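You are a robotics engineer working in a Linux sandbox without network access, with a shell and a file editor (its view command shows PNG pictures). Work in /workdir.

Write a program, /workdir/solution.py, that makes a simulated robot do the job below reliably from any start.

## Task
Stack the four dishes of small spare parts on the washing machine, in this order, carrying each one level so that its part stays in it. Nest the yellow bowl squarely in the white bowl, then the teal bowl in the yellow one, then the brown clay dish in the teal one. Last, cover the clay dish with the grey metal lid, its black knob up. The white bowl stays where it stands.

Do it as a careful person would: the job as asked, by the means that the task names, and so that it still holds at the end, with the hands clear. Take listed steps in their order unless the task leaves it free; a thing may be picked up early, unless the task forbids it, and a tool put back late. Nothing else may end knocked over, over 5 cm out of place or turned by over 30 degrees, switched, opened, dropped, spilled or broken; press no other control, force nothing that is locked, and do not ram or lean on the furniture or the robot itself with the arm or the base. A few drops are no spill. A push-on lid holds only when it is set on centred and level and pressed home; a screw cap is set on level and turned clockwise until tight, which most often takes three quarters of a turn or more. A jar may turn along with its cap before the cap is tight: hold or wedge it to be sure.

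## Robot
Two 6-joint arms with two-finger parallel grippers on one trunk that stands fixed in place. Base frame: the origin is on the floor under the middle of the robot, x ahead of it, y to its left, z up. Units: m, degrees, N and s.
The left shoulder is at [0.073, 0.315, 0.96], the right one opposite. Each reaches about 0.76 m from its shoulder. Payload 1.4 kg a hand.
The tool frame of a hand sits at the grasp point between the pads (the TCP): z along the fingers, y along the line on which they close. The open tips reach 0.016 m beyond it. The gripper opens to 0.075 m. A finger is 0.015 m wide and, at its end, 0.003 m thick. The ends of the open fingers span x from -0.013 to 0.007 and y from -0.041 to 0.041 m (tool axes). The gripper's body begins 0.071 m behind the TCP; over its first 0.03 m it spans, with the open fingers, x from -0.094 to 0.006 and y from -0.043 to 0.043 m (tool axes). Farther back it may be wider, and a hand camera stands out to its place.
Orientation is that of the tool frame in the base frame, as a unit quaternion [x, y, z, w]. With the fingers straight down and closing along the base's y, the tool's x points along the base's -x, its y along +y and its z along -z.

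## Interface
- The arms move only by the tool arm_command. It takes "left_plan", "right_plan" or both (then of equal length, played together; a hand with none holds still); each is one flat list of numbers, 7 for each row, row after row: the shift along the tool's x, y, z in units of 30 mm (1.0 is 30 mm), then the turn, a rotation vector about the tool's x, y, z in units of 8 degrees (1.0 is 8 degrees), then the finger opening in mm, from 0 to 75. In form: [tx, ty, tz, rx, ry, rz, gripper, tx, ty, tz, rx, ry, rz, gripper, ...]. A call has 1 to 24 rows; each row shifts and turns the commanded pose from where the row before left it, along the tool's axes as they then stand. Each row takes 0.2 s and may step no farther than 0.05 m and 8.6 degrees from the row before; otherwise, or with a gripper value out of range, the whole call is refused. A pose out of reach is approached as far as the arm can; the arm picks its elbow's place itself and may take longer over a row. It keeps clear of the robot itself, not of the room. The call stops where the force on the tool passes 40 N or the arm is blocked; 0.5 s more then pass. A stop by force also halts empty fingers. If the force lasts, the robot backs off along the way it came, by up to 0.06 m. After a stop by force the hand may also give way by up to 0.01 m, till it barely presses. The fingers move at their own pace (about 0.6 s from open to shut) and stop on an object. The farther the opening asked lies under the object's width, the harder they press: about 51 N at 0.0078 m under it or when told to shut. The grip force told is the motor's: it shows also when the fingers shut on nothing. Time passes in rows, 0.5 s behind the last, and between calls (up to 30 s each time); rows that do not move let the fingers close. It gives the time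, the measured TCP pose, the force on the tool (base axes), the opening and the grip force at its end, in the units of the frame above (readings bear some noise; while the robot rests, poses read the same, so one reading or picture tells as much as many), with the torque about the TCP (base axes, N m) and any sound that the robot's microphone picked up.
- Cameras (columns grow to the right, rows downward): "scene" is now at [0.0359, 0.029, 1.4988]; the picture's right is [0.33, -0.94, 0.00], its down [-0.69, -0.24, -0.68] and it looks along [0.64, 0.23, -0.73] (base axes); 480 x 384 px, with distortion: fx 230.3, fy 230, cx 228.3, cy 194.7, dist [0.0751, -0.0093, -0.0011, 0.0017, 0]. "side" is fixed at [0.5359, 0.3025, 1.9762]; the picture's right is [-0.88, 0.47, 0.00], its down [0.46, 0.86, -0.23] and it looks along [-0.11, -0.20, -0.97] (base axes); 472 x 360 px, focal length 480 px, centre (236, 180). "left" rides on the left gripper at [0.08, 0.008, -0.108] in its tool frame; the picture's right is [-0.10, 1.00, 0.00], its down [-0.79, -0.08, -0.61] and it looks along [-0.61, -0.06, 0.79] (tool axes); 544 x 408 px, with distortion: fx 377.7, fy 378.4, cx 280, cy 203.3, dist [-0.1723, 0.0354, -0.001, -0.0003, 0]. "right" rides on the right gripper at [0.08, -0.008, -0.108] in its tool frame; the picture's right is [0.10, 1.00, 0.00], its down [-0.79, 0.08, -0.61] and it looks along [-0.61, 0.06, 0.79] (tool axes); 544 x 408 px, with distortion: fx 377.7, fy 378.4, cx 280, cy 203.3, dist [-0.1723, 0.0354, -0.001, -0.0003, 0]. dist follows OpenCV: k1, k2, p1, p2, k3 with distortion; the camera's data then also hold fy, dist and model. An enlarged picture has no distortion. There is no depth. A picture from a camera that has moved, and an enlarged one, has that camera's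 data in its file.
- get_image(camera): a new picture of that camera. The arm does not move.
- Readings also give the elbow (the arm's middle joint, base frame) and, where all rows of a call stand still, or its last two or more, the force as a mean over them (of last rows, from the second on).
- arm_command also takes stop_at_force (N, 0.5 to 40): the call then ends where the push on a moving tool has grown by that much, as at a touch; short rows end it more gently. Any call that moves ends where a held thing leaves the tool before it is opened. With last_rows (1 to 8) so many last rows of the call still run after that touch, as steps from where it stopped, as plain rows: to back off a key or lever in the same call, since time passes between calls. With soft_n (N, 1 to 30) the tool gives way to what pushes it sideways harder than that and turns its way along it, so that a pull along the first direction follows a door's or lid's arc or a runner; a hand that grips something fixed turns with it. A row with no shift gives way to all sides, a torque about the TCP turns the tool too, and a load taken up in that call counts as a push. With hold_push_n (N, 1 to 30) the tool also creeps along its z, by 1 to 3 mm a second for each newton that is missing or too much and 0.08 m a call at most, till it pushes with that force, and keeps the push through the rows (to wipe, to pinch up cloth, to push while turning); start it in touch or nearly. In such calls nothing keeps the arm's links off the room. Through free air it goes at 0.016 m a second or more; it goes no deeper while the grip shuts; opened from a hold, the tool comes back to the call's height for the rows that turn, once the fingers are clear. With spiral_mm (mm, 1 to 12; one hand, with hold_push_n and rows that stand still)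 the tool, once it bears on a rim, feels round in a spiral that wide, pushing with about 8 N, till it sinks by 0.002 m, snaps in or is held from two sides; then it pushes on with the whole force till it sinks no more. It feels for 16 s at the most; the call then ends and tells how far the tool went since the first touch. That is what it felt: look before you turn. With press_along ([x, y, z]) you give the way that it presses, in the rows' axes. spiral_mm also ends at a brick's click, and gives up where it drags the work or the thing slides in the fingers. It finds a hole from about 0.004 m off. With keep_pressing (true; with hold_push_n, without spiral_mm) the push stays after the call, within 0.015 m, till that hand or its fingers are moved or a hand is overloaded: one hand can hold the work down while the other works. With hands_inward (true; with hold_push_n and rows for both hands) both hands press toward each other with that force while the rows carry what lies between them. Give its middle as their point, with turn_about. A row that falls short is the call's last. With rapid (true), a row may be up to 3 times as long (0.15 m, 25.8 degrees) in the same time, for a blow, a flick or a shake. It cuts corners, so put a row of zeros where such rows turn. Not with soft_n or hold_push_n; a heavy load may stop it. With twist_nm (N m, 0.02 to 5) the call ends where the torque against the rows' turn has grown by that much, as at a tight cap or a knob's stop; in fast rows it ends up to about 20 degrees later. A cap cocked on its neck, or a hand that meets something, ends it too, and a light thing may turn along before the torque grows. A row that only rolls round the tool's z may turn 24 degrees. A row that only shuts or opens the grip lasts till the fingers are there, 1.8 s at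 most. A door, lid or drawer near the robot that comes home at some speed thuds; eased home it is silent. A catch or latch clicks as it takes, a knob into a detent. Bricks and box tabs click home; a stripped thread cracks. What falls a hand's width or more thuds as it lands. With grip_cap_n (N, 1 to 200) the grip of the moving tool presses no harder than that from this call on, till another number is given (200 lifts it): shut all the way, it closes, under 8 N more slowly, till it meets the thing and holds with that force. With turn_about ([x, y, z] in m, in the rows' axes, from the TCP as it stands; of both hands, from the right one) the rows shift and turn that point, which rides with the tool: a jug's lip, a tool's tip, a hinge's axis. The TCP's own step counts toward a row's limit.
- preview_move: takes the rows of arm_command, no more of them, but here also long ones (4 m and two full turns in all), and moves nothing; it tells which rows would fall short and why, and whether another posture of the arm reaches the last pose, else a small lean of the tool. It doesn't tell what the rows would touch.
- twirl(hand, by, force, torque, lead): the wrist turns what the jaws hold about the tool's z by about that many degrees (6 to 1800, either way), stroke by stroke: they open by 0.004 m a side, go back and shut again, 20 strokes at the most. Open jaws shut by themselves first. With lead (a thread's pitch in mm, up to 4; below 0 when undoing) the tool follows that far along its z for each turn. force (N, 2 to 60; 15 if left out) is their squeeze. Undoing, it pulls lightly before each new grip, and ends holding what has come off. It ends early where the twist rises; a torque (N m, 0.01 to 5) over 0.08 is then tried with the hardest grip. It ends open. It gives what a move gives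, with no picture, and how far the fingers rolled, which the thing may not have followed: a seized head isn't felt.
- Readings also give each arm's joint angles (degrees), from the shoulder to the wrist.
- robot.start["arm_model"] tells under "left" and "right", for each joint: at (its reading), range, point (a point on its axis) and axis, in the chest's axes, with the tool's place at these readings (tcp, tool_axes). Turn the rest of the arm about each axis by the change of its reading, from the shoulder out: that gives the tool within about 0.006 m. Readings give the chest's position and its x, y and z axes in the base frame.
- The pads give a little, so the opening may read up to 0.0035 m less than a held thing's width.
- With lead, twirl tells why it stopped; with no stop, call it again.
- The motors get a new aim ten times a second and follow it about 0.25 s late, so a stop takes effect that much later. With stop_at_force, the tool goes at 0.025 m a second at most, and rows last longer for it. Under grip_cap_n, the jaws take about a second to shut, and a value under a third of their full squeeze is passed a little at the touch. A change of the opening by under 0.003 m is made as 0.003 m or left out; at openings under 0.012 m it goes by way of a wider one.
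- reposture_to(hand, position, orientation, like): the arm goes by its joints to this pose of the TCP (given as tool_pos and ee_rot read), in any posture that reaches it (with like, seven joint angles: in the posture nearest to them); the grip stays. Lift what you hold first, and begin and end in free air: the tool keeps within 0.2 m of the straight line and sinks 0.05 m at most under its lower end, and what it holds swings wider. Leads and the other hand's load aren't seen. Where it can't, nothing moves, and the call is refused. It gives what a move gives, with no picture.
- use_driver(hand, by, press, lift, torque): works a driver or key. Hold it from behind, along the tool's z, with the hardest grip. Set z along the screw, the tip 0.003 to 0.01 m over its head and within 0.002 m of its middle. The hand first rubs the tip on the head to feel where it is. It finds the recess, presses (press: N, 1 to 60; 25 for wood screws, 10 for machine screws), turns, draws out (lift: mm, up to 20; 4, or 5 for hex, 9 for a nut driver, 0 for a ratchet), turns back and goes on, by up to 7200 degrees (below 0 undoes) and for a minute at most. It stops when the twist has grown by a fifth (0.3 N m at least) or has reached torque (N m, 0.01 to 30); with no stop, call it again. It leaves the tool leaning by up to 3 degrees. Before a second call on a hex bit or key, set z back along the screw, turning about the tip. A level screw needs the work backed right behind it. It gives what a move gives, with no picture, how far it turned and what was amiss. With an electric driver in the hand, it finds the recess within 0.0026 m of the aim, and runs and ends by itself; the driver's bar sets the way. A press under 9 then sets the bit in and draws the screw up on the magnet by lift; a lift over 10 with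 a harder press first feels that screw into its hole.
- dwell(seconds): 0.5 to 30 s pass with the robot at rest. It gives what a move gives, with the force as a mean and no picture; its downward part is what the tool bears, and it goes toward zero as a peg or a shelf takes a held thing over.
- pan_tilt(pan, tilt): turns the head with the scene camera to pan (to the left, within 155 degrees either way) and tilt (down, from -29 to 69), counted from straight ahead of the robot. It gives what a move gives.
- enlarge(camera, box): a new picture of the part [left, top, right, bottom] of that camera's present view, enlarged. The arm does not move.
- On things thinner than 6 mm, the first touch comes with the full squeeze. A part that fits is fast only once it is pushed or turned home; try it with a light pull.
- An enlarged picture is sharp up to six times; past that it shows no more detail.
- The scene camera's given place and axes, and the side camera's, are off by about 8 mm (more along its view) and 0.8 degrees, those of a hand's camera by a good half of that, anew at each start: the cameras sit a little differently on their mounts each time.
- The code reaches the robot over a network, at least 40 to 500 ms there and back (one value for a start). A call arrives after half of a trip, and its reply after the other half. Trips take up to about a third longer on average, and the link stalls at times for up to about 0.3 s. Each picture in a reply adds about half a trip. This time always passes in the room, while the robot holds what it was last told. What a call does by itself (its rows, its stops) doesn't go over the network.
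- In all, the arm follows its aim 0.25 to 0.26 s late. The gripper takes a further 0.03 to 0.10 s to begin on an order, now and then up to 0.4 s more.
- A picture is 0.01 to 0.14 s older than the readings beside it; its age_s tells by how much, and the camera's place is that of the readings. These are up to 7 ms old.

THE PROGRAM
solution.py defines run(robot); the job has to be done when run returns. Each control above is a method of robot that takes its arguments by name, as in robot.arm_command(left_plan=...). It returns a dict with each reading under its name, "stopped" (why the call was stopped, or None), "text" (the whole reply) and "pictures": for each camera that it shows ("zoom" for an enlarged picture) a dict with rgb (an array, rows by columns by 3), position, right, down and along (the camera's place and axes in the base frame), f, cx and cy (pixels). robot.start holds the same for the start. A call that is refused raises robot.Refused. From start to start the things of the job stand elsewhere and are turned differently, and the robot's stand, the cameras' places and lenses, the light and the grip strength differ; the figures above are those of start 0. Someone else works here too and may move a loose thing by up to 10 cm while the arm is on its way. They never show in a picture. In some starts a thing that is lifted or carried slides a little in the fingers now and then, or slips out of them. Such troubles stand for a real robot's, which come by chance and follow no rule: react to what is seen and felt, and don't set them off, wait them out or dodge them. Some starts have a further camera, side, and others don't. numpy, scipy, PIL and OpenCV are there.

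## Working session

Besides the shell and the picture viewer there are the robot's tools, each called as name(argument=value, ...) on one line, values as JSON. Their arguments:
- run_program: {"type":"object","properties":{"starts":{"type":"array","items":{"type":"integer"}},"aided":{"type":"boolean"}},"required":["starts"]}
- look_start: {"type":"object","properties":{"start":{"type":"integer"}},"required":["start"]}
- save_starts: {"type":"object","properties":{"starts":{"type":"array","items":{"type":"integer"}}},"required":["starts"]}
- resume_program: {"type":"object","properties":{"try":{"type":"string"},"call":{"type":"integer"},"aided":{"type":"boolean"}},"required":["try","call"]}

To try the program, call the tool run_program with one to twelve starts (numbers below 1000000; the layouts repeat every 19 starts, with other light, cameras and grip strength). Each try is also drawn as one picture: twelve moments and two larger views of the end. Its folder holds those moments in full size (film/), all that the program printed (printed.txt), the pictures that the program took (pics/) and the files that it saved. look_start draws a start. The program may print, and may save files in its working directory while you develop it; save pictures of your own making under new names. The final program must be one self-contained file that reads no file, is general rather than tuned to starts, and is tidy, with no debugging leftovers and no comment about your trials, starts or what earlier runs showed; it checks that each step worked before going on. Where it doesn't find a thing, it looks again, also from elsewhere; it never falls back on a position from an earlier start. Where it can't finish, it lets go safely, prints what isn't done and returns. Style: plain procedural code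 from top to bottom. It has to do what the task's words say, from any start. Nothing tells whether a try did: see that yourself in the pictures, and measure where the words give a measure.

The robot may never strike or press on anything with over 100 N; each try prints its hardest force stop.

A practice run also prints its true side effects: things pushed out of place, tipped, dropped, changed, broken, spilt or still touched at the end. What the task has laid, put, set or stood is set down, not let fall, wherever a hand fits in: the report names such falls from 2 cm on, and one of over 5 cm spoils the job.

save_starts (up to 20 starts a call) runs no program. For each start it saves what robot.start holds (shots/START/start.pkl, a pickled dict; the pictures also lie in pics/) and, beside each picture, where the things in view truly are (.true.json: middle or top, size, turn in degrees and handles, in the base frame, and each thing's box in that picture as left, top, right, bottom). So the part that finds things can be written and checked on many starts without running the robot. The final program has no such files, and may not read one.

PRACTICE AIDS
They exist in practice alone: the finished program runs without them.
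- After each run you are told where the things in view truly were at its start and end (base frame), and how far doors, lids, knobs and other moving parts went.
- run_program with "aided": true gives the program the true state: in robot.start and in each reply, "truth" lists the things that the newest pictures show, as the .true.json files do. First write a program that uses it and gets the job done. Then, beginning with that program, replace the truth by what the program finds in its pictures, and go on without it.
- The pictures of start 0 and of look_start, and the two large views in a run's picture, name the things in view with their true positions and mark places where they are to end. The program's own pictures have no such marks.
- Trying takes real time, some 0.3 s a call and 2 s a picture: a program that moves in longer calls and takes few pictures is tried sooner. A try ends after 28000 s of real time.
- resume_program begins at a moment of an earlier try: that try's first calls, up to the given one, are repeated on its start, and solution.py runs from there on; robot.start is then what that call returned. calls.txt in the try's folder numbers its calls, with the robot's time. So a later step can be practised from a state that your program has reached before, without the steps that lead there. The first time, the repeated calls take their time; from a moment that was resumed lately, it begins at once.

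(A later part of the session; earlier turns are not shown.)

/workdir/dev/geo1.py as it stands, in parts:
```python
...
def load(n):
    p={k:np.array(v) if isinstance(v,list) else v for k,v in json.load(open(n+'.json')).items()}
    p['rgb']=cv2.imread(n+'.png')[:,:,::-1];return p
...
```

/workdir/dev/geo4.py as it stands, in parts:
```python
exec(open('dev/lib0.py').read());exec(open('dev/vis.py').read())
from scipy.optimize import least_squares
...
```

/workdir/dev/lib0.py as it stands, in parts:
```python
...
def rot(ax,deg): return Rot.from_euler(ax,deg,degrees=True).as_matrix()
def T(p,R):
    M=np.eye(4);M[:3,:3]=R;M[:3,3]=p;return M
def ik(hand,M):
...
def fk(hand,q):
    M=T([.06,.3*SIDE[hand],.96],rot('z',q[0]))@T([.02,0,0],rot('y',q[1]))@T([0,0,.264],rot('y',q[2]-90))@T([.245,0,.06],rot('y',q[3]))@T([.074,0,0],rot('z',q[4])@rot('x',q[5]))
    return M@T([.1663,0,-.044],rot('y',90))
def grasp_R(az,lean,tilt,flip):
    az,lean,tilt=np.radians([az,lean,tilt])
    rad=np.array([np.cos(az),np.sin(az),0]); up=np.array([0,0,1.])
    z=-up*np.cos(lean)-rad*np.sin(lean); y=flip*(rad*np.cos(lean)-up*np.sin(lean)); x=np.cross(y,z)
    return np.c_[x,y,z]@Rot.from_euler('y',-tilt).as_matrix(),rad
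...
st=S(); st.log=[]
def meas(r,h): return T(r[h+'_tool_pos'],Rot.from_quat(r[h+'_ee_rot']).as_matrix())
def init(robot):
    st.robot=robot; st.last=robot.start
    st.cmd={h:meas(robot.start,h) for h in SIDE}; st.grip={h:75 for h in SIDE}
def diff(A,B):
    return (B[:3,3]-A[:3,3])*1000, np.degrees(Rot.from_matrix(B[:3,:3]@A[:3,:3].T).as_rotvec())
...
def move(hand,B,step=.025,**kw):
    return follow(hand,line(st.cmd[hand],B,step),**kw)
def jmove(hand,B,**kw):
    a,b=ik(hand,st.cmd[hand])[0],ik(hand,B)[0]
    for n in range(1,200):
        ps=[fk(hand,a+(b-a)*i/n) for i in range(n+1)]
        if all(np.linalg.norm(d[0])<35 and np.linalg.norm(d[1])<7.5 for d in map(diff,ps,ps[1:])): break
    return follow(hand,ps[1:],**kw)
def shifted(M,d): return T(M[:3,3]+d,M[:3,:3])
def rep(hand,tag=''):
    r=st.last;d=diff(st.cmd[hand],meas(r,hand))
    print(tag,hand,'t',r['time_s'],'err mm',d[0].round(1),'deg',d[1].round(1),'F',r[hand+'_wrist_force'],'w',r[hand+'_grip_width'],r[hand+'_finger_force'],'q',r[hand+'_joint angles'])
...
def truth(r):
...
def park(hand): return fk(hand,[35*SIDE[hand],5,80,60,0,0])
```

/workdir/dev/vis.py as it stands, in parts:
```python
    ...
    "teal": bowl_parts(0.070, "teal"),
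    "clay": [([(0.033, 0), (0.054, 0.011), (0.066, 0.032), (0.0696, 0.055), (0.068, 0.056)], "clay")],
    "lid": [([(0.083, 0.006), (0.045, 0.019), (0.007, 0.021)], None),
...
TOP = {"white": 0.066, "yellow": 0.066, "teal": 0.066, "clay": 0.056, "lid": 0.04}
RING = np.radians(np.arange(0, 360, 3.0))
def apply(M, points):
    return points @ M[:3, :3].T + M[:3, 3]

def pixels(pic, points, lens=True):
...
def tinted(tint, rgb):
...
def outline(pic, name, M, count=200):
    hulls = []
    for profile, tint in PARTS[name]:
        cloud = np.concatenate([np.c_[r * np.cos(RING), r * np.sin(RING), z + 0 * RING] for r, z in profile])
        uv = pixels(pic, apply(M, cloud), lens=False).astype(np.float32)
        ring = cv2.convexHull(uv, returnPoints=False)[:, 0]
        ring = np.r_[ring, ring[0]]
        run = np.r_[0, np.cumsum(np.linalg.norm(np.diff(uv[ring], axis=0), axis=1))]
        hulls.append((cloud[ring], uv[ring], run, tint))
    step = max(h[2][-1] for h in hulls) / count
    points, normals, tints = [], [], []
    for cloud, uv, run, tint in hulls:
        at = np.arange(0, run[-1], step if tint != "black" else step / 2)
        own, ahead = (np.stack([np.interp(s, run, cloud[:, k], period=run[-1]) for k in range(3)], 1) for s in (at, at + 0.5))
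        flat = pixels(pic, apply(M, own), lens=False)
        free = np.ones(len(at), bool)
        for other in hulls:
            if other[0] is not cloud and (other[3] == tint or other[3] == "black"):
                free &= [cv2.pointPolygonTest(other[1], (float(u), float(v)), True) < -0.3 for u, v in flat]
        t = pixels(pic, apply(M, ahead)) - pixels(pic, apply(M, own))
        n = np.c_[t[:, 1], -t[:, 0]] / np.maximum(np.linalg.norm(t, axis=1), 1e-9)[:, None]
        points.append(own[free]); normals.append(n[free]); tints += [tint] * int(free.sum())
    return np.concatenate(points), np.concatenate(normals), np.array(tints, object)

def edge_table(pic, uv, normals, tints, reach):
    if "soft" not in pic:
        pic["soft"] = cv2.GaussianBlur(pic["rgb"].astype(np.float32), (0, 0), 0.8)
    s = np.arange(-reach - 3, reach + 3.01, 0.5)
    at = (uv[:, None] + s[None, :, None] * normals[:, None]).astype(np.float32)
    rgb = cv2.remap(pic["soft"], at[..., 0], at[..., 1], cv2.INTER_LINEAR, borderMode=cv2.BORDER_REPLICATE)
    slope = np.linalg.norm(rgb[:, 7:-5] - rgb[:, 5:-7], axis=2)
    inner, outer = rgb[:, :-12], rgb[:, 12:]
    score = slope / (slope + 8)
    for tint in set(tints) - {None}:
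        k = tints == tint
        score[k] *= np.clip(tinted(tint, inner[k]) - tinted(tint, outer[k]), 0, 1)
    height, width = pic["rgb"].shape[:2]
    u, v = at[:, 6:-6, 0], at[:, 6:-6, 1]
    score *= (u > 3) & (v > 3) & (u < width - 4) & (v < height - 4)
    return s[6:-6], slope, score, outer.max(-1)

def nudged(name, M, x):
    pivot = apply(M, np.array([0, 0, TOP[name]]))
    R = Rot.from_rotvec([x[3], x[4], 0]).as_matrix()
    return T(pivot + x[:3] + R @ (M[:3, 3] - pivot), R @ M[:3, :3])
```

View /workdir/pics/m.png

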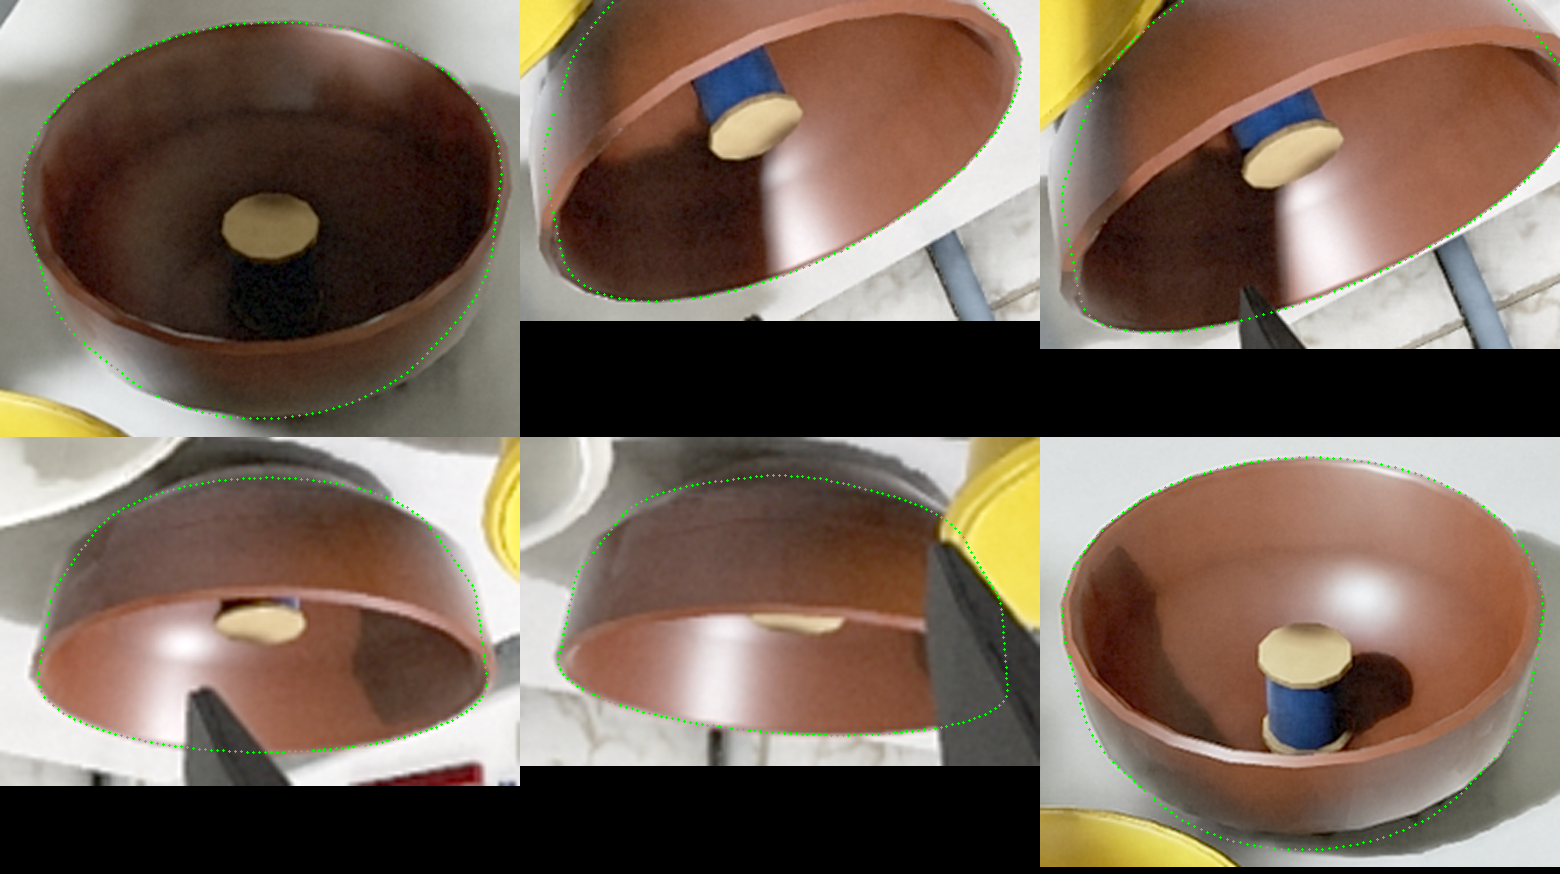

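```bash
cd /workdir; python3 - <<'E'
s=open('dev/vis.py').read()
a=s.index('def edge_table');b=s.index('def nudged')
s=s[:a]+s[b:]
s=s.replace('''    return np.concatenate(points), np.concatenate(normals), np.array(tints, object)''','''    for r, z in CIRCLES[name]:
        own, ahead = (np.c_[r * np.cos(a), r * np.sin(a), z + 0 * a] for a in (RING, RING + 0.01))
        t = pixels(pic, apply(M, ahead)) - pixels(pic, apply(M, own))
        points.append(own); normals.append(np.c_[t[:, 1], -t[:, 0]] / np.maximum(np.linalg.norm(t, axis=1), 1e-9)[:, None])
        tints += [None] * len(own)
    return np.concatenate(points), np.concatenate(normals), np.array(tints, object)''')
s=s.replace('TOP = {','CIRCLES = {"white": [], "yellow": [], "teal": [], "clay": [(0.0657, 0.056), (0.0696, 0.056)], "lid": []}\nTOP = {')
s=s.replace('[(0.033, 0), (0.054, 0.011), (0.066, 0.032), (0.0696, 0.055), (0.068, 0.056)]','[(0.033, 0), (0.054, 0.011), (0.066, 0.032), (0.0696, 0.056)]')
s+='''
def edge_table(pic, uv, normals, tints, reach, depth):
    if "soft" not in pic:
        pic["soft"] = cv2.GaussianBlur(pic["rgb"].astype(np.float32), (0, 0), 0.8)
    deep = int(np.clip(2 * depth, 6, 30))
    s = np.arange(-2 * reach - deep, 2 * reach + 7) / 2
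    along = np.c_[-normals[:, 1], normals[:, 0]]
    rgb = 0
    for side in (-1.5, 0, 1.5):
        at = ((uv + side * along)[:, None] + s[None, :, None] * normals[:, None]).astype(np.float32)
        rgb = rgb + cv2.remap(pic["soft"], at[..., 0], at[..., 1], cv2.INTER_LINEAR, borderMode=cv2.BORDER_REPLICATE) / 3
    k = np.arange(deep, len(s) - 6)
    slope = np.linalg.norm(rgb[:, k + 1] - rgb[:, k - 1], axis=2)
    score = slope / (slope + 6)
    for tint in set(tints) - {None}:
        own = tints == tint
        has = tinted(tint, rgb[own])
        within = has[:, k - 6] if tint == "black" else np.maximum(has[:, k - 6], has[:, k - deep])
        score[own] *= 0.15 + 0.85 * np.clip(within - has[:, k + 6], 0, 1)
    height, width = pic["rgb"].shape[:2]
    u, v = at[:, k, 0], at[:, k, 1]
    score *= (u > 4) & (v > 4) & (u < width - 5) & (v < height - 5)
    before, after = np.roll(slope, 1, 1), np.roll(slope, -1, 1)
    peak = (slope >= before) & (slope > after) & (slope > 2)
    peak[:, [0, -1]] = False
    exact = s[k] + 0.25 * (before - after) / np.minimum(before - 2 * slope + after, -1e-3)
    return np.where(peak, score, 0), np.where(peak, exact, s[k])

def fit(pic, name, start, shift=0.02, tip=4.0):
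    rng = np.random.default_rng(0)
    spread = np.r_[np.ones(3) * shift, np.radians([tip, tip])]
    scale = pic["f"] / max((apply(start, np.array([0, 0, TOP[name]])) - pic["position"]) @ pic["along"], 0.08)
    reach, x = int(np.clip(2.5 * np.max(shift) * scale, 8, 90)), np.zeros(5)
    for reach in (reach, max(reach // 2, 8), max(reach // 4, 8), 7, 3):
        M = nudged(name, start, x)
        points, normals, tints = outline(pic, name, M)
        uv = pixels(pic, apply(M, points))
        J = np.stack([((pixels(pic, apply(nudged(name, start, x + 0.01 * spread * e), points)) - uv) * normals).sum(1) for e in np.eye(5)], 1) * 100
        score, exact = edge_table(pic, uv, normals, tints, reach, 0.006 * scale)
        if np.count_nonzero(score) < 20:
            return start, 0.0, np.inf
        slack = max(0.6, reach / 12)
        grid = np.arange(score.shape[1])
        near = np.zeros_like(score)
        for d in range(-int(5 * slack), int(5 * slack) + 1):
            near = np.maximum(near, np.pad(score, ((0, 0), (40, 40)))[:, grid + 40 + d] * np.exp(-0.125 * (d / slack) ** 2))
        z = x / spread
        row, col = np.nonzero(score)
        odds = score[row, col] ** 3
        odds /= np.sqrt(np.bincount(row, odds)[row])
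        picks = rng.choice(len(row), (3000 if reach > 3 else 1, 5), p=odds / odds.sum())
        A, b = J[row[picks]] / slack, exact[row[picks], col[picks]] / slack
        tries = np.linalg.solve(A.transpose(0, 2, 1) @ A + np.eye(5), (np.einsum("nij,ni->nj", A, b) - z)[..., None])[..., 0]
        tries[0] = 0
        def merit(steps):
            k = np.rint(2 * (steps @ J.T + reach)).astype(int)
            return (near[np.arange(len(J)), np.clip(k, 0, grid[-1])] * (k >= 0) * (k <= grid[-1])).sum(1) - ((z + steps) ** 2).sum(1)
        best = tries[np.argsort(-merit(tries))[:12]]
        for step in best:
            for _ in range(6):
                weight = score[row, col] * np.exp(-0.5 * ((exact[row, col] - J[row] @ step) / (1.3 * slack)) ** 2) / (4 * slack ** 2)
                H = (J[row].T * weight) @ J[row] + np.eye(5)
                step[:] = np.linalg.solve(H, J[row].T @ (weight * exact[row, col]) - z)
        step = best[merit(best).argmax()]
        x = x + step * spread
    hit = (score * (abs(exact - (J @ step)[:, None]) < 1.2)).max(1)
    height, width = pic["rgb"].shape[:2]
    inside = (uv[:, 0] > 4) & (uv[:, 1] > 4) & (uv[:, 0] < width - 5) & (uv[:, 1] < height - 5)
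    doubt = np.sqrt(np.diag(np.linalg.inv((J.T * hit) @ J / 4 + np.eye(5)))) * spread
    pic["dbg"] = uv, hit
    return nudged(name, start, x), hit.sum() / max(inside.sum(), 60), np.linalg.norm(doubt[:3])
'''
open('dev/vis.py','w').write(s)
E
cat > dev/util.py <<'E'
def grid(ims,cols,name='/workdir/pics/m.png'):
    w=max(i.shape[1] for i in ims);h=max(i.shape[0] for i in ims)
    W=np.zeros((h*((len(ims)+cols-1)//cols),w*cols,3),np.uint8)
    for i,im in enumerate(ims): W[h*(i//cols):h*(i//cols)+im.shape[0],w*(i%cols):w*(i%cols)+im.shape[1]]=im
    cv2.imwrite(name,W)
def overlay(pic,size=400,text='',gam=.7):
    uv,hit=pic['dbg']
    lo=np.maximum(uv.min(0)-12,0).astype(int);hi=np.minimum(uv.max(0)+12,pic['rgb'].shape[1::-1]).astype(int)
    if (hi-lo).min()<8: lo=np.zeros(2,int);hi=np.array(pic['rgb'].shape[1::-1])
    k=size/max((hi-lo)[0],(hi-lo)[1]*1.25)
    im=cv2.resize((255*(pic['rgb'][lo[1]:hi[1],lo[0]:hi[0],::-1]/255)**gam).astype(np.uint8),None,fx=k,fy=k,interpolation=cv2.INTER_CUBIC)
    for p,h in zip((uv-lo+.5)*k-.5,hit): cv2.circle(im,tuple(int(round(v)) for v in p),1 if size>300 else 0,(0,255,0) if h>.25 else (0,0,255),-1)
    cv2.putText(im,text,(3,12),0,.42,(255,0,255),1)
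    return im
E
cat > dev/t1.py <<'E'
exec(open('dev/lib0.py').read());exec(open('dev/vis.py').read());exec(open('dev/util.py').read())
import time,sys
logs=pickle.load(open('runs/003_start0/log.pkl','rb'))+pickle.load(open('runs/004_start11/log.pkl','rb'))
ims=[]
for n in sys.argv[1:]:
  for i,e in enumerate(logs):
    if e['tag'] in ('z_'+n,n+'1',n+'2') or e['tag'].startswith('z'+n+'_') or (n=='clay' and e['tag'] in ('white0','white1')):
        o=truth(logs[0] if i<26 else logs[26])
        pic=e['pic'];t=time.time();M,q,d=fit(pic,n,T(o[n],np.eye(3)),.015,1 if e['cam']=='scene' else 4)
        print(e['tag'],((apply(M,np.array([0,0,TOP[n]]))-o[n]-[0,0,TOP[n]])*1000).round(1),np.degrees(M[:2,2]).round(1),'q %.2f d %.1f t %.2f'%(q,d*1000,time.time()-t))
        ims.append(overlay(pic,400,e['tag']))
grid(ims,4)
E
python3 dev/t1.py yellow teal clay white lid >/tmp/o.txt; cat /tmp/o.txt; python3 dev/t1.py clay white >/dev/null
```

```text
z_yellow [  3.9   1.8 -15.1] [0.6 0.8] q 0.82 d 1.5 t 0.11
yellow1 [ 5.6 -3.5  4.3] [-0.8  0.7] q 0.90 d 0.7 t 0.10
yellow2 [ 5.9 -4.8  2.9] [-0.7  0.6] q 0.86 d 1.6 t 0.11
z_yellow [-8.8 -1.3 -0.6] [1.1 0.3] q 0.76 d 1.6 t 0.12
zyellow_48 [ 7.8 -3.2 20.2] [-2.3  1.1] q 0.52 d 1.4 t 0.12
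zyellow_25 [15.9 -5.8  8.9] [-2.9  0.2] q 0.53 d 1.0 t 0.12
zyellow_8 [13.  -5.1  2. ] [-2.1  0.3] q 0.60 d 0.8 t 0.13
z_teal [  6.6   3.3 -12.6] [0.4 0.2] q 0.71 d 1.6 t 0.11
teal1 [ -1.1  -0.4 -27.8] [4.6 2.4] q 0.83 d 3.2 t 0.10
teal2 [  1.   -0.2 -25.5] [4.6 2.1] q 0.89 d 1.7 t 0.11
z_teal [-14.1  -3.1   0. ] [ 1.  -0.2] q 0.76 d 1.7 t 0.11
zteal_42 [ 8.6 -2.6 10. ] [-2.3 -0.4] q 0.62 d 1.2 t 0.11
zteal_25 [12.8 -2.4 10.3] [-1.6  0.6] q 0.71 d 0.8 t 0.11
z_clay [  5.2   3.9 -17.1] [0.2 0.2] q 0.51 d 1.7 t 0.17
clay1 [10.  -5.9  3.9] [-1.9  1.4] q 0.61 d 0.6 t 0.17
clay2 [ 7.7 -5.2  3.8] [-1.5  1.3] q 0.55 d 0.6 t 0.18
white0 [ 7.7 -6.3 -8.9] [-0.9  2.9] q 0.57 d 1.6 t 0.14
white1 [18.2  1.  -5.1] [-0.6  2.1] q 0.52 d 2.1 t 0.14
z_clay [-8.6 -3.1 -1.9] [0.4 0.1] q 0.61 d 1.7 t 0.17
zclay_38 [23.9 -7.8 15.4] [-2.9  1. ] q 0.44 d 0.8 t 0.21
z_white [  4.5   2.4 -12.8] [0.6 0.5] q 0.79 d 1.5 t 0.10
white1 [ 3.5 -2.8  5.2] [-0.5  2.9] q 0.75 d 0.6 t 0.09
white2 [ 3.3 -0.9  5. ] [-0.4  2.9] q 0.78 d 0.6 t 0.10
z_white [-12.   -1.9   0.8] [2.5 0.1] q 0.75 d 1.6 t 0.09
zwhite_48 [ 13.4 -16.8  20.6] [-2.5  2.4] q 0.63 d 1.2 t 0.11
zwhite_25 [  9.4 -13.4  11.8] [-1.8  1.5] q 0.68 d 0.8 t 0.11
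zwhite_12 [ 13.5 -15.1  18.1] [-2.6  1.5] q 0.59 d 0.9 t 0.11
zwhite_48 [ 8.3  2.1 15.1] [-0.6 -1.1] q 0.61 d 1.5 t 0.10
z_lid [  7.3   2.  -11.8] [0.2 0.6] q 0.81 d 1.2 t 0.11
z_lid [-12.9  -1.3   0.2] [0.4 0.1] q 0.86 d 1.2 t 0.12
zlid_55 [-2.  -5.1 12. ] [-2.2 -1.5] q 0.60 d 1.9 t 0.17
zlid_30 [ 4.2 -2.   7.1] [-2.4 -0.3] q 0.61 d 1.1 t 0.14
zlid_8 [6.6 0.  1.7] [-2.2  0.8] q 0.74 d 0.5 t 0.14
```

View /workdir/pics/m.png

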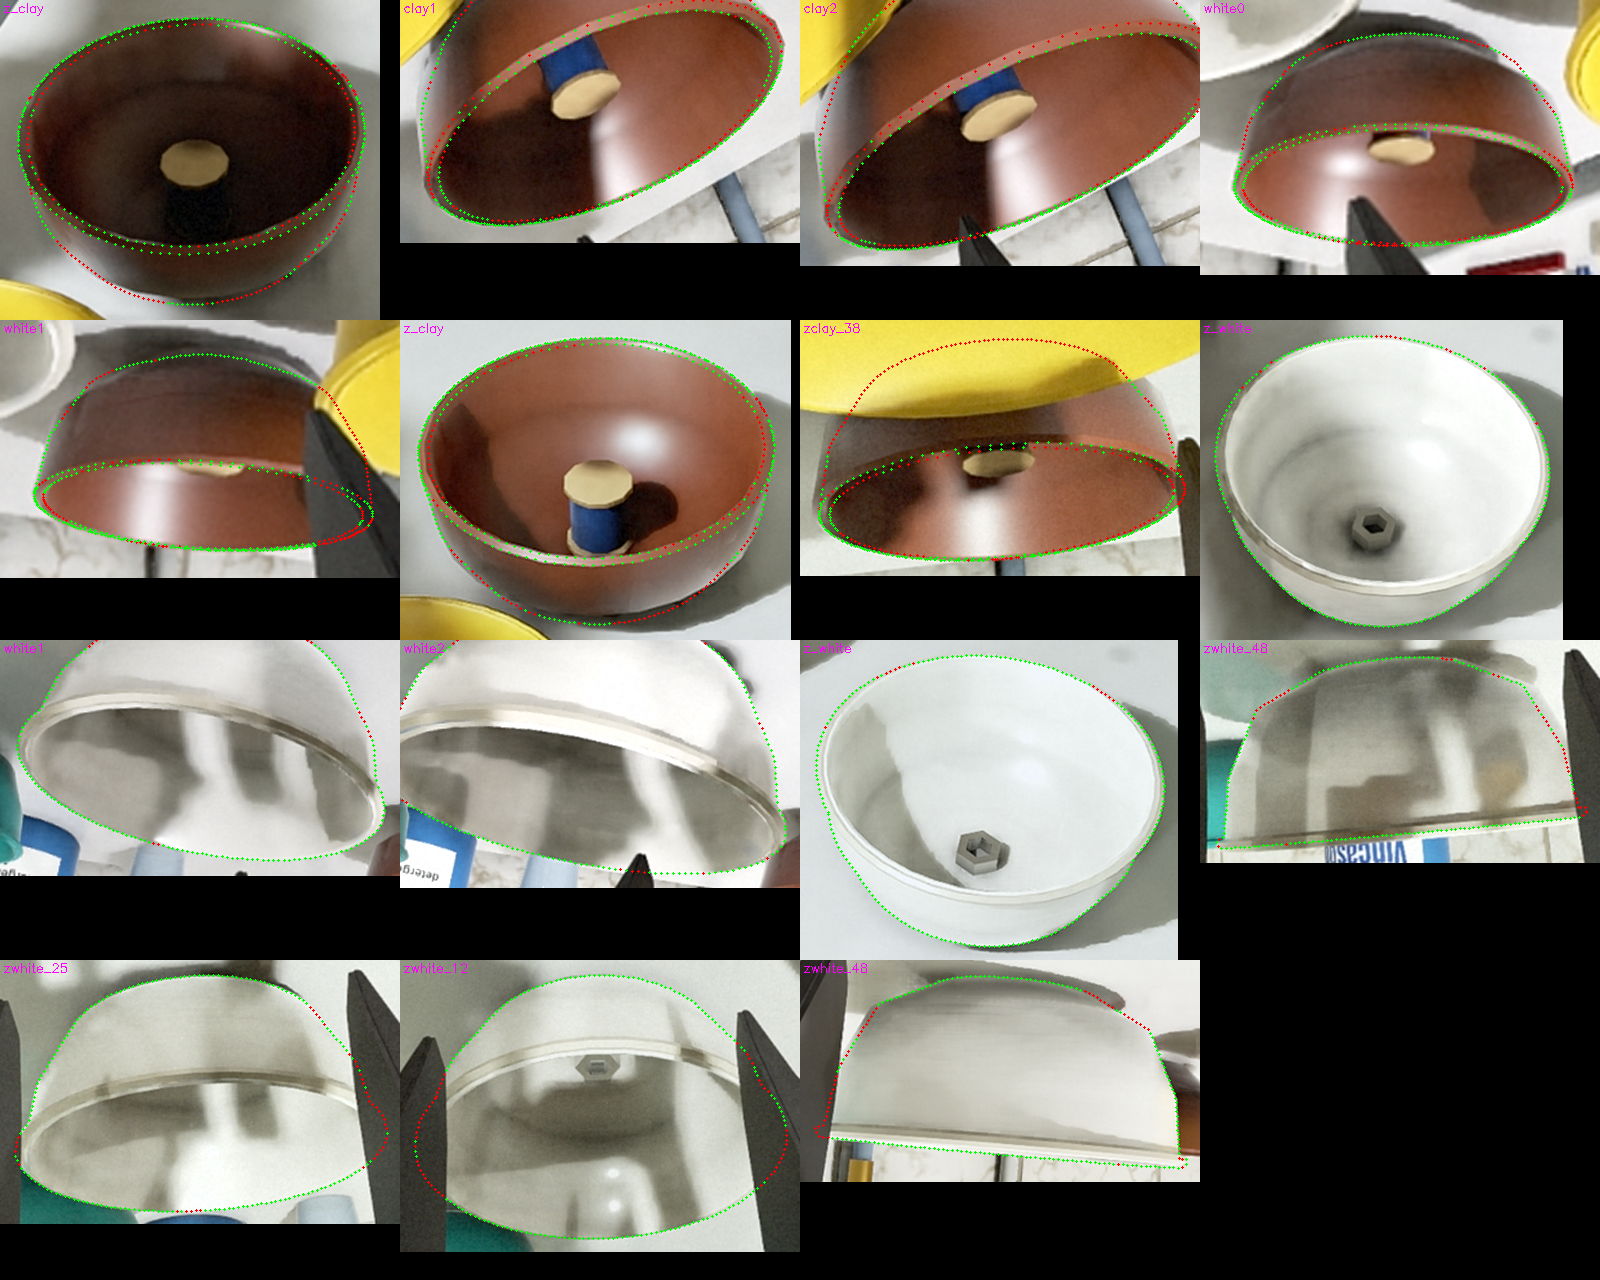

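```bash
cd /workdir; cat > dev/reach.py <<'E'
exec(open('dev/lib0.py').read())
for zt in (0.91,1.0):
    print('tcp z',zt,'max centre distance, slack>=2mm');print('   ',' '.join('%3d'%a for a in range(90,200,10)))
    for tilt in (20,30,40,45,50,55,60,65,70):
        row=[]
        for az in range(90,200,10):
            R,rad=grasp_R(az,7.5,tilt,1);best=0
            for D in np.arange(.5,.8,.002):
                q,s=ik('right',T(np.array([.06+D,-.3,zt])+.067*rad,R))
                if s>.002 and abs(q[3])<86 and abs(q[4])<86 and abs(q[5])<115: best=D
            row.append(best)
        print('%3d'%tilt,' '.join('%3d'%(v*1000) for v in row),' cam dz %.3f'%(R@[.08,0,-.108])[2])
for zt in (0.89,1.035):
    for tilt in (30,40,45,50,55,60,65):
        R=rot('y',180-tilt);print(zt,tilt,max([0]+[D for D in np.arange(.4,.8,.002) if ik('right',T([.06+D,-.3,zt],R))[1]>.002]).__round__(3),end=' | ')
    print()
E
python3 dev/reach.py
cat > dev/e3.py <<'E'
def run(robot):
    init(robot);h='right'
    move(h,shifted(st.cmd[h],[0,0,.1]));jmove(h,park(h))
    P=fk(h,[-10,40,45,30,0,0]);jmove(h,P);rep(h)
    for b in (35,28,22,18,15):
        P=fk(h,[-10,40+(45-b)/2,b,30+(45-b)/2,0,0]);move(h,P);rep(h,str(b)+' slack %.4f'%ik(h,P)[1]);print(st.last['text'].split('right_elbow')[1].split('chest')[0])
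    P=shifted(P,[.02,0,0]);move(h,P);rep(h,'beyond')
    P=shifted(P,[-.06,0,0]);move(h,P);rep(h,'back')
E
cat dev/lib0.py dev/e3.py > solution.py
```

```text
tcp z 0.91 max centre distance, slack>=2mm
     90 100 110 120 130 140 150 160 170 180 190
 20 528 546 564 578 590 598 602 604 600 594 576  cam dz 0.073
 30 574 592 608 620 626 630 626 620 606 588 554  cam dz 0.053
 40 620 638 652 660 662 660 650 634 610 576   0  cam dz 0.031
 45 642 660 672 680 680 674 660 640 612 568   0  cam dz 0.020
 50 664 680 692 698 696 688 672 646 612 554   0  cam dz 0.008
 55 684 700 710 714 712 702 682 652 612 534   0  cam dz -0.004
 60 702 718 728 732 728 716 694 658 610   0   0  cam dz -0.015
 65 718 734 744 746 740 728 704 664 608   0   0  cam dz -0.027
 70 734 748 756 758 752 738 714 670 598   0   0  cam dz -0.038
tcp z 1.0 max centre distance, slack>=2mm
     90 100 110 120 130 140 150 160 170 180 190
 20   0 500 516 532 542 552 556 552 540 516   0  cam dz 0.073
 30 530 548 564 576 582 586 582 574 548 502   0  cam dz 0.053
 40 580 598 612 620 622 618 608 590 556   0   0  cam dz 0.031
 45 604 622 634 642 642 636 620 598 556   0   0  cam dz 0.020
 50 628 646 658 664 662 652 634 606 558   0   0  cam dz 0.008
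 55 652 668 680 684 680 668 646 614 554   0   0  cam dz -0.004
 60 674 690 700 702 698 684 660 622 548   0   0  cam dz -0.015
 65 694 710 718 720 714 700 674 630 528   0   0  cam dz -0.027
 70 712 726 736 736 730 714 688 640   0   0   0  cam dz -0.038
0.89 30 0.59 | 0.89 40 0.634 | 0.89 45 0.656 | 0.89 50 0.676 | 0.89 55 0.694 | 0.89 60 0.712 | 0.89 65 0.728 | 
1.035 30 0.514 | 1.035 40 0.566 | 1.035 45 0.592 | 1.035 50 0.616 | 1.035 55 0.64 | 1.035 60 0.664 | 1.035 65 0.684 | 
```

run_program(starts=[17])

```text
start 17: the program ran to its end; ended at 13 s after 10 calls; force stops 0; side effects: none; picture: runs/005_start17/film.png
truly, at the start (base frame, m): plastic bowl middle [0.55, 0.329, 0.883], turned 90.0 degrees; breakfast bowl top [0.61, 0.129, 0.855], turned 90.0 degrees; plastic bowl middle [0.73, -0.061, 0.883], turned 90.0 degrees; mill bowl top [0.55, 0.329, 0.855], turned 90.0 degrees; clay bowl middle [0.73, 0.309, 0.878], turned 90.0 degrees; fruit bowl top [0.73, -0.061, 0.855], turned 90.0 degrees; pot lid middle [0.55, -0.081, 0.873], turned 90.0 degrees; tumble dryer power button middle [0.434, 0.62, 0.76], slid to -0.0 (shut 0.0, open 0.002); tumble dryer start button middle [0.434, 0.515, 0.76], slid to -0.0 (shut 0.0, open 0.002); washing machine start button middle [0.454, -0.125, 0.76], slid to -0.0 (shut 0.0, open 0.002); clothes peg middle [0.533, 0.52, 0.855], turned 121.0 degrees; tumble dryer program dial middle [0.426, 0.775, 0.776], turned to -0.0 degrees (shut 0.0, open 315.0); arm of a red peg middle [0.541, 0.527, 0.855], turned to -0.0 degrees (shut 0.0, open 22.0); clothes peg middle [0.531, 0.685, 0.855], turned -164.0 degrees; arm of a pink peg middle [0.526, 0.695, 0.855], turned to -0.0 degrees (shut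 0.0, open 22.0); clothes peg middle [0.556, 0.58, 0.855], turned 113.0 degrees
truly, at the end (base frame, m): plastic bowl middle [0.55, 0.329, 0.883], turned 90.0 degrees; breakfast bowl top [0.61, 0.129, 0.855], turned 90.0 degrees; plastic bowl middle [0.73, -0.061, 0.883], turned 90.0 degrees; mill bowl top [0.55, 0.329, 0.855], turned 90.0 degrees; clay bowl middle [0.73, 0.309, 0.878], turned 90.0 degrees; fruit bowl top [0.73, -0.061, 0.855], turned 90.0 degrees; pot lid middle [0.55, -0.081, 0.873], turned 90.0 degrees; tumble dryer power button middle [0.434, 0.62, 0.76], slid to -0.0 (shut 0.0, open 0.002); tumble dryer start button middle [0.434, 0.515, 0.76], slid to -0.0 (shut 0.0, open 0.002); clothes peg middle [0.533, 0.52, 0.855], turned 121.0 degrees; tumble dryer program dial middle [0.426, 0.775, 0.776], turned to -0.0 degrees (shut 0.0, open 315.0); arm of a red peg middle [0.541, 0.527, 0.855], turned to -0.0 degrees (shut 0.0, open 22.0); clothes peg middle [0.531, 0.685, 0.855], turned -164.0 degrees; arm of a pink peg middle [0.526, 0.695, 0.855], turned to -0.0 degrees (shut 0.0, open 22.0); clothes peg middle [0.556, 0.58, 0.855], turned 113.0 degrees; arm of a pink peg middle [0.515, 0.732, 0.855], turned to -0.0 degrees (shut 0.0, open 22.0)
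truly, parts that move: tumble dryer power button slides from 0 (shut) to 2 (open) mm: -0 at the start, -0 to -0 on the way, -0 at the end; tumble dryer start button slides from 0 (shut) to 2 (open) mm: -0 at the start, -0 to -0 on the way, -0 at the end; washing machine start button slides from 0 (shut) to 2 (open) mm: -0 at the start, -0 to -0 on the way, -0 at the end; tumble dryer program dial turns from 0 (shut) to 315 (open) degrees: -0 at the start, -0 to -0 on the way, -0 at the end; arm of a red peg turns from 0 (shut) to 22 (open) degrees: -0 at the start, -0 to -0 on the way, -0 at the end; arm of a pink peg turns from 0 (shut) to 22 (open) degrees: -0 at the start, -0 to -0 on the way, -0 at the end; arm of a pink peg turns from 0 (shut) to 22 (open) degrees: -0 at the start, -0 to -0 on the way, -0 at the end; arm of a pink peg turns from 0 (shut) to 22 (open) degrees: -0 at the start, -0 to -0 on the way, -0 at the end
 right t 6.2 err mm [-4.5 -0.1  3.1] deg [ 0.3 -0.2 -0.1] F [-12.1, 2.7, -6.2] w 0.0749 0.0 q [-10.1, 38.6, 0.0, 46.7, 29.6, 89.9, 0.3]
35 slack 0.0088 right t 7.1 err mm [-1.9 -1.8  2.5] deg [ 0.3 -0.8 -0.1] F [-14.2, 2.5, -7.1] w 0.0749 0.1 q [-10.3, 43.4, 0.0, 37.8, 33.1, 89.8, 0.3]
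: [0.258, -0.3361, 1.152]
right joints allow a turn about the tool's z of: [120.0, -120.0]

28 slack 0.0040 right t 7.9 err mm [-0.8 -1.2  0.4] deg [ 0.3 -0.4 -0.1] F [-12.4, 2.8, -6.6] w 0.0749 0.1 q [-10.2, 46.9, 0.0, 31.2, 36.4, 89.8, 0.3]
: [0.269, -0.3379, 1.1398]
right joints allow a turn about the tool's z of: [120.0, -120.0]

22 slack 0.0013 right t 8.9 err mm [-1.8 -1.3  3.8] deg [ 0.2 -0.8 -0.2] F [-12.5, 2.6, -6.3] w 0.0749 0.1 q [-10.2, 48.5, 0.0, 27.5, 38.1, 89.8, 0.3]
: [0.2739, -0.3389, 1.1349]
right joints allow a turn about the tool's z of: [120.0, -120.0]

18 slack 0.0004 right t 9.7 err mm [-1.4 -0.4  3. ] deg [ 0.2 -0.7 -0.2] F [-9.6, 1.9, -4.7] w 0.0749 0.1 q [-10.1, 49.6, 0.0, 25.5, 39.2, 89.9, 0.3]
: [0.278, -0.3389, 1.131]
right joints allow a turn about the tool's z of: [120.0, -120.0]

15 slack 0.0000 right t 10.5 err mm [-1.6 -0.3  5.3] deg [ 0.1 -1.1 -0.2] F [-7.1, 0.6, -2.1] w 0.0749 0.0 q [-10.1, 50.0, 0.0, 24.3, 39.7, 89.9, 0.3]
: [0.2791, -0.3389, 1.1298]
right joints allow a turn about the tool's z of: [120.0, -120.0]

right hand out of reach, approached as far as the arm can row 1 (row 1: the arm is stretched; short by 0.019 m and 0.0 degrees)
beyond right t 11.3 err mm [-20.6  -0.4   4.6] deg [ 0.2 -0.8 -0.2] F [-7.7, 1.9, -1.8] w 0.0749 0.0 q [-10.1, 51.3, 0.0, 21.9, 41.0, 89.9, 0.3]
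back right t 12.5 err mm [-17.3   0.3  -9.3] deg [ 0.5  1.2 -0.1] F [10.2, -1.6, 5.0] w 0.0749 0.1 q [-11.2, 28.6, 0.0, 62.5, 25.1, 88.9, -0.3]
```

```bash
cd /workdir; cat > dev/fing.py <<'E'
exec(open('dev/lib0.py').read());exec(open('dev/vis.py').read());exec(open('dev/util.py').read())
logs=pickle.load(open('runs/003_start0/log.pkl','rb'))
e=[e for e in logs if e['tag']=='white1'][0];pic=e['pic'];Mt=meas(e['last'],'left')
g=pic['rgb'].max(-1).astype(np.float32)
K=np.array([[pic['f'],0,pic['cx']],[0,pic['fy'],pic['cy']],[0,0,1]])
def ray(u,v):
    x,y=cv2.undistortPoints(np.array([[[u,v]]],float),K,pic['dist'])[0,0]
    return Mt[:3,:3].T@(pic['along']+x*pic['right']+y*pic['down'])
c=Mt[:3,:3].T@(pic['position']-Mt[:3,3]);print(c)
for v in list(range(148,176,3))+list(range(180,300,12)):
    row=g[v];d=np.diff((row<85).astype(int));ups=np.nonzero(d==1)[0]+.5;dn=np.nonzero(d==-1)[0]+.5
    out=[]
    for cen,sg in ((190,-1),(386,1)):
        if row[cen+(0 if v<200 else 5*sg)]>=85 and row[cen+2*sg]>=85: continue
        a=ups[ups<cen+3].max();b=dn[dn>cen-1+(0 if v<200 else 9*sg)].min()
        inn,outr=(b,a) if sg<0 else (a,b)
        r=ray(inn,v);pi=c+r*((sg*.0375-c[1])/r[1]);r=ray(outr,v);po=c+r*((.006-c[0])/r[0])
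        out.append('%5.1f %5.1f in %s out %s'%(a,b,(pi*1000).round(1),(po*1000).round(1)))
    print(v,' | '.join(out))
im=cv2.resize((255*(pic['rgb'][135:260,120:470,::-1]/255)**.5).astype(np.uint8),None,fx=4,fy=4,interpolation=cv2.INTER_CUBIC);cv2.imwrite('pics/m.png',im)
E
python3 dev/fing.py
```

```text
[ 0.0804  0.0076 -0.1081]
148 285.5 386.5 in [ 517.4   37.5 -881.7] out [ 6.  41.3 17.4]
151 284.5 389.5 in [ 483.9   37.5 -809.8] out [ 6.  41.9 15. ]
154 284.5 391.5 in [ 482.1   37.5 -794.3] out [ 6.  42.2 12.7]
157 283.5 394.5 in [ 454.6   37.5 -736.3] out [ 6.  42.8 10.5]
160 283.5 396.5 in [ 453.5   37.5 -723.3] out [ 6.  43.   8.3]
163 282.5 399.5 in [ 430.4   37.5 -675.6] out [ 6.  43.5  6.2]
166 358.5 401.5 in [-25.5  37.5  54.7] out [ 6.  43.7  4.1]
169 181.5 191.5 in [ -0.  -37.5  24. ] out [  6.  -38.3  14.7] | 377.5 403.5 in [-1.1 37.5 14. ] out [ 6.  43.9  2.1]
172 180.5 192.5 in [ -1.7 -37.5  24.2] out [  6.  -38.2  12.6] | 378.5 406.5 in [-1.2 37.5 12.1] out [ 6.  44.5  0.1]
175 177.5 193.5 in [ -3.3 -37.5  24.4] out [  6.  -39.   10.6] | 349.5 409.5 in [-50.7  37.5  84.1] out [ 6.  45.  -1.8]
180 174.5 194.5 in [ -5.6 -37.5  23.9] out [  6.  -39.4   7.3] | 352.5 413.5 in [-46.5  37.5  72.6] out [ 6.  45.5 -4.9]
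192 167.5 196.5 in [-10.6 -37.5  22.1] out [  6.  -40.4  -0.1] | 366.5 425.5 in [-25.6  37.5  32.3] out [  6.   47.5 -12. ]
204 159.5 197.5 in [-14.8 -37.5  19.1] out [  6.  -41.6  -7. ] | 382.5 440.5 in [-9.3 37.5  2.5] out [  6.   50.3 -18.7]
216 149.5 197.5 in [-18.  -37.5  14.8] out [  6.  -43.5 -13.2] | 383.5 454.5 in [-12.8  37.5  -0.4] out [  6.   52.6 -24.8]
228 138.5 197.5 in [-21.  -37.5  10.5] out [  6.  -45.7 -19. ] | 385.5 469.5 in [-15.   37.5  -4.7] out [  6.   55.1 -30.5]
240 126.5 198.5 in [-25.  -37.5   7.4] out [  6.  -48.1 -24.5] | 387.5 485.5 in [-17.1  37.5  -8.9] out [  6.   57.8 -35.9]
252 115.5 198.5 in [-28.  -37.5   3.2] out [  6.  -50.1 -29.6] | 325.5 499.5 in [-350.5   37.5  314.3] out [  6.   59.7 -40.9]
264 104.5 198.5 in [-30.8 -37.5  -1. ] out [  6.  -52.  -34.5]
276  93.5 198.5 in [-33.6 -37.5  -5.2] out [  6.  -53.9 -39.2]
288  82.5 198.5 in [-36.3 -37.5  -9.3] out [  6.  -55.7 -43.6]
```

View /workdir/pics/m.png

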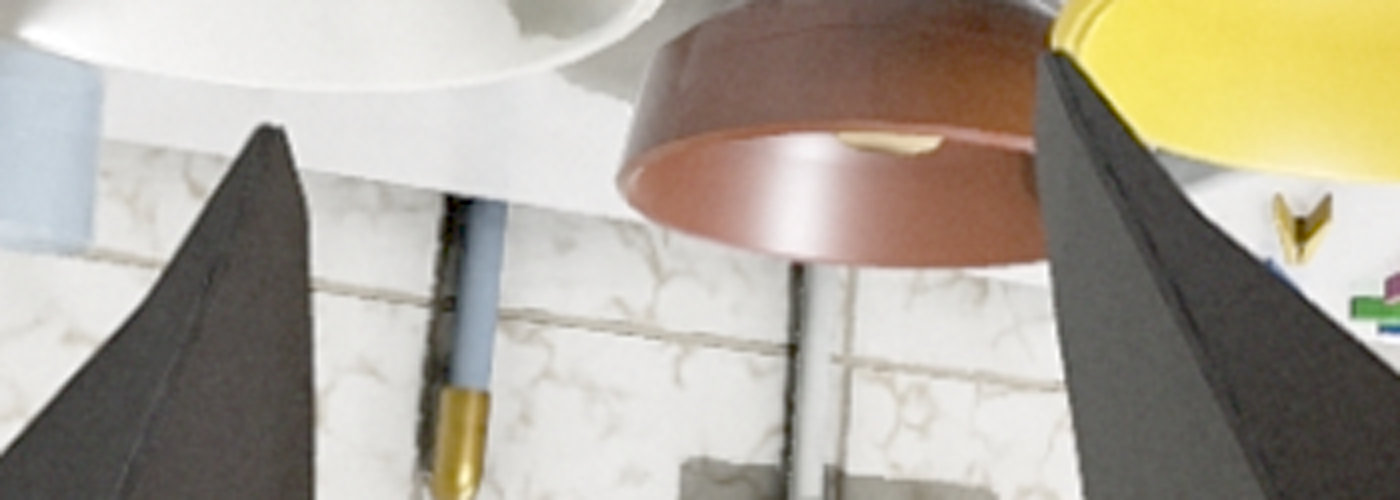

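save_starts(starts=[19,20,21,22,23,24,25,26,27,28,29,30,31,32,33,34,35,36,37,38])

```text
shots/19: start.pkl, pics/000_scene.true.json, pics/000_right.true.json, pics/000_left.true.json, pics/000_side.true.json
shots/20: start.pkl, pics/000_scene.true.json, pics/000_right.true.json, pics/000_left.true.json, pics/000_side.true.json
shots/21: start.pkl, pics/000_scene.true.json, pics/000_right.true.json, pics/000_left.true.json, pics/000_side.true.json
shots/22: start.pkl, pics/000_scene.true.json, pics/000_right.true.json, pics/000_left.true.json, pics/000_side.true.json
shots/23: start.pkl, pics/000_scene.true.json, pics/000_right.true.json, pics/000_left.true.json, pics/000_side.true.json
shots/24: start.pkl, pics/000_scene.true.json, pics/000_right.true.json, pics/000_left.true.json, pics/000_side.true.json
shots/25: start.pkl, pics/000_scene.true.json, pics/000_right.true.json, pics/000_left.true.json, pics/000_side.true.json
shots/26: start.pkl, pics/000_scene.true.json, pics/000_right.true.json, pics/000_left.true.json, pics/000_side.true.json
shots/27: start.pkl, pics/000_scene.true.json, pics/000_right.true.json, pics/000_left.true.json, pics/000_side.true.json
shots/28: start.pkl, pics/000_scene.true.json, pics/000_right.true.json, pics/000_left.true.json, pics/000_side.true.json
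shots/29: start.pkl, pics/000_scene.true.json, pics/000_right.true.json, pics/000_left.true.json, pics/000_side.true.json
shots/30: start.pkl, pics/000_scene.true.json, pics/000_right.true.json, pics/000_left.true.json, pics/000_side.true.json
shots/31: start.pkl, pics/000_scene.true.json, pics/000_right.true.json, pics/000_left.true.json, pics/000_side.true.json
shots/32: start.pkl, pics/000_scene.true.json, pics/000_right.true.json, pics/000_left.true.json, pics/000_side.true.json
shots/33: start.pkl, pics/000_scene.true.json, pics/000_right.true.json, pics/000_left.true.json, pics/000_side.true.json
shots/34: start.pkl, pics/000_scene.true.json, pics/000_right.true.json, pics/000_left.true.json, pics/000_side.true.json
shots/35: start.pkl, pics/000_scene.true.json, pics/000_right.true.json, pics/000_left.true.json, pics/000_side.true.json
shots/36: start.pkl, pics/000_scene.true.json, pics/000_right.true.json, pics/000_left.true.json, pics/000_side.true.json
shots/37: start.pkl, pics/000_scene.true.json, pics/000_right.true.json, pics/000_left.true.json, pics/000_side.true.json
shots/38: start.pkl, pics/000_scene.true.json, pics/000_right.true.json, pics/000_left.true.json, pics/000_side.true.json
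```

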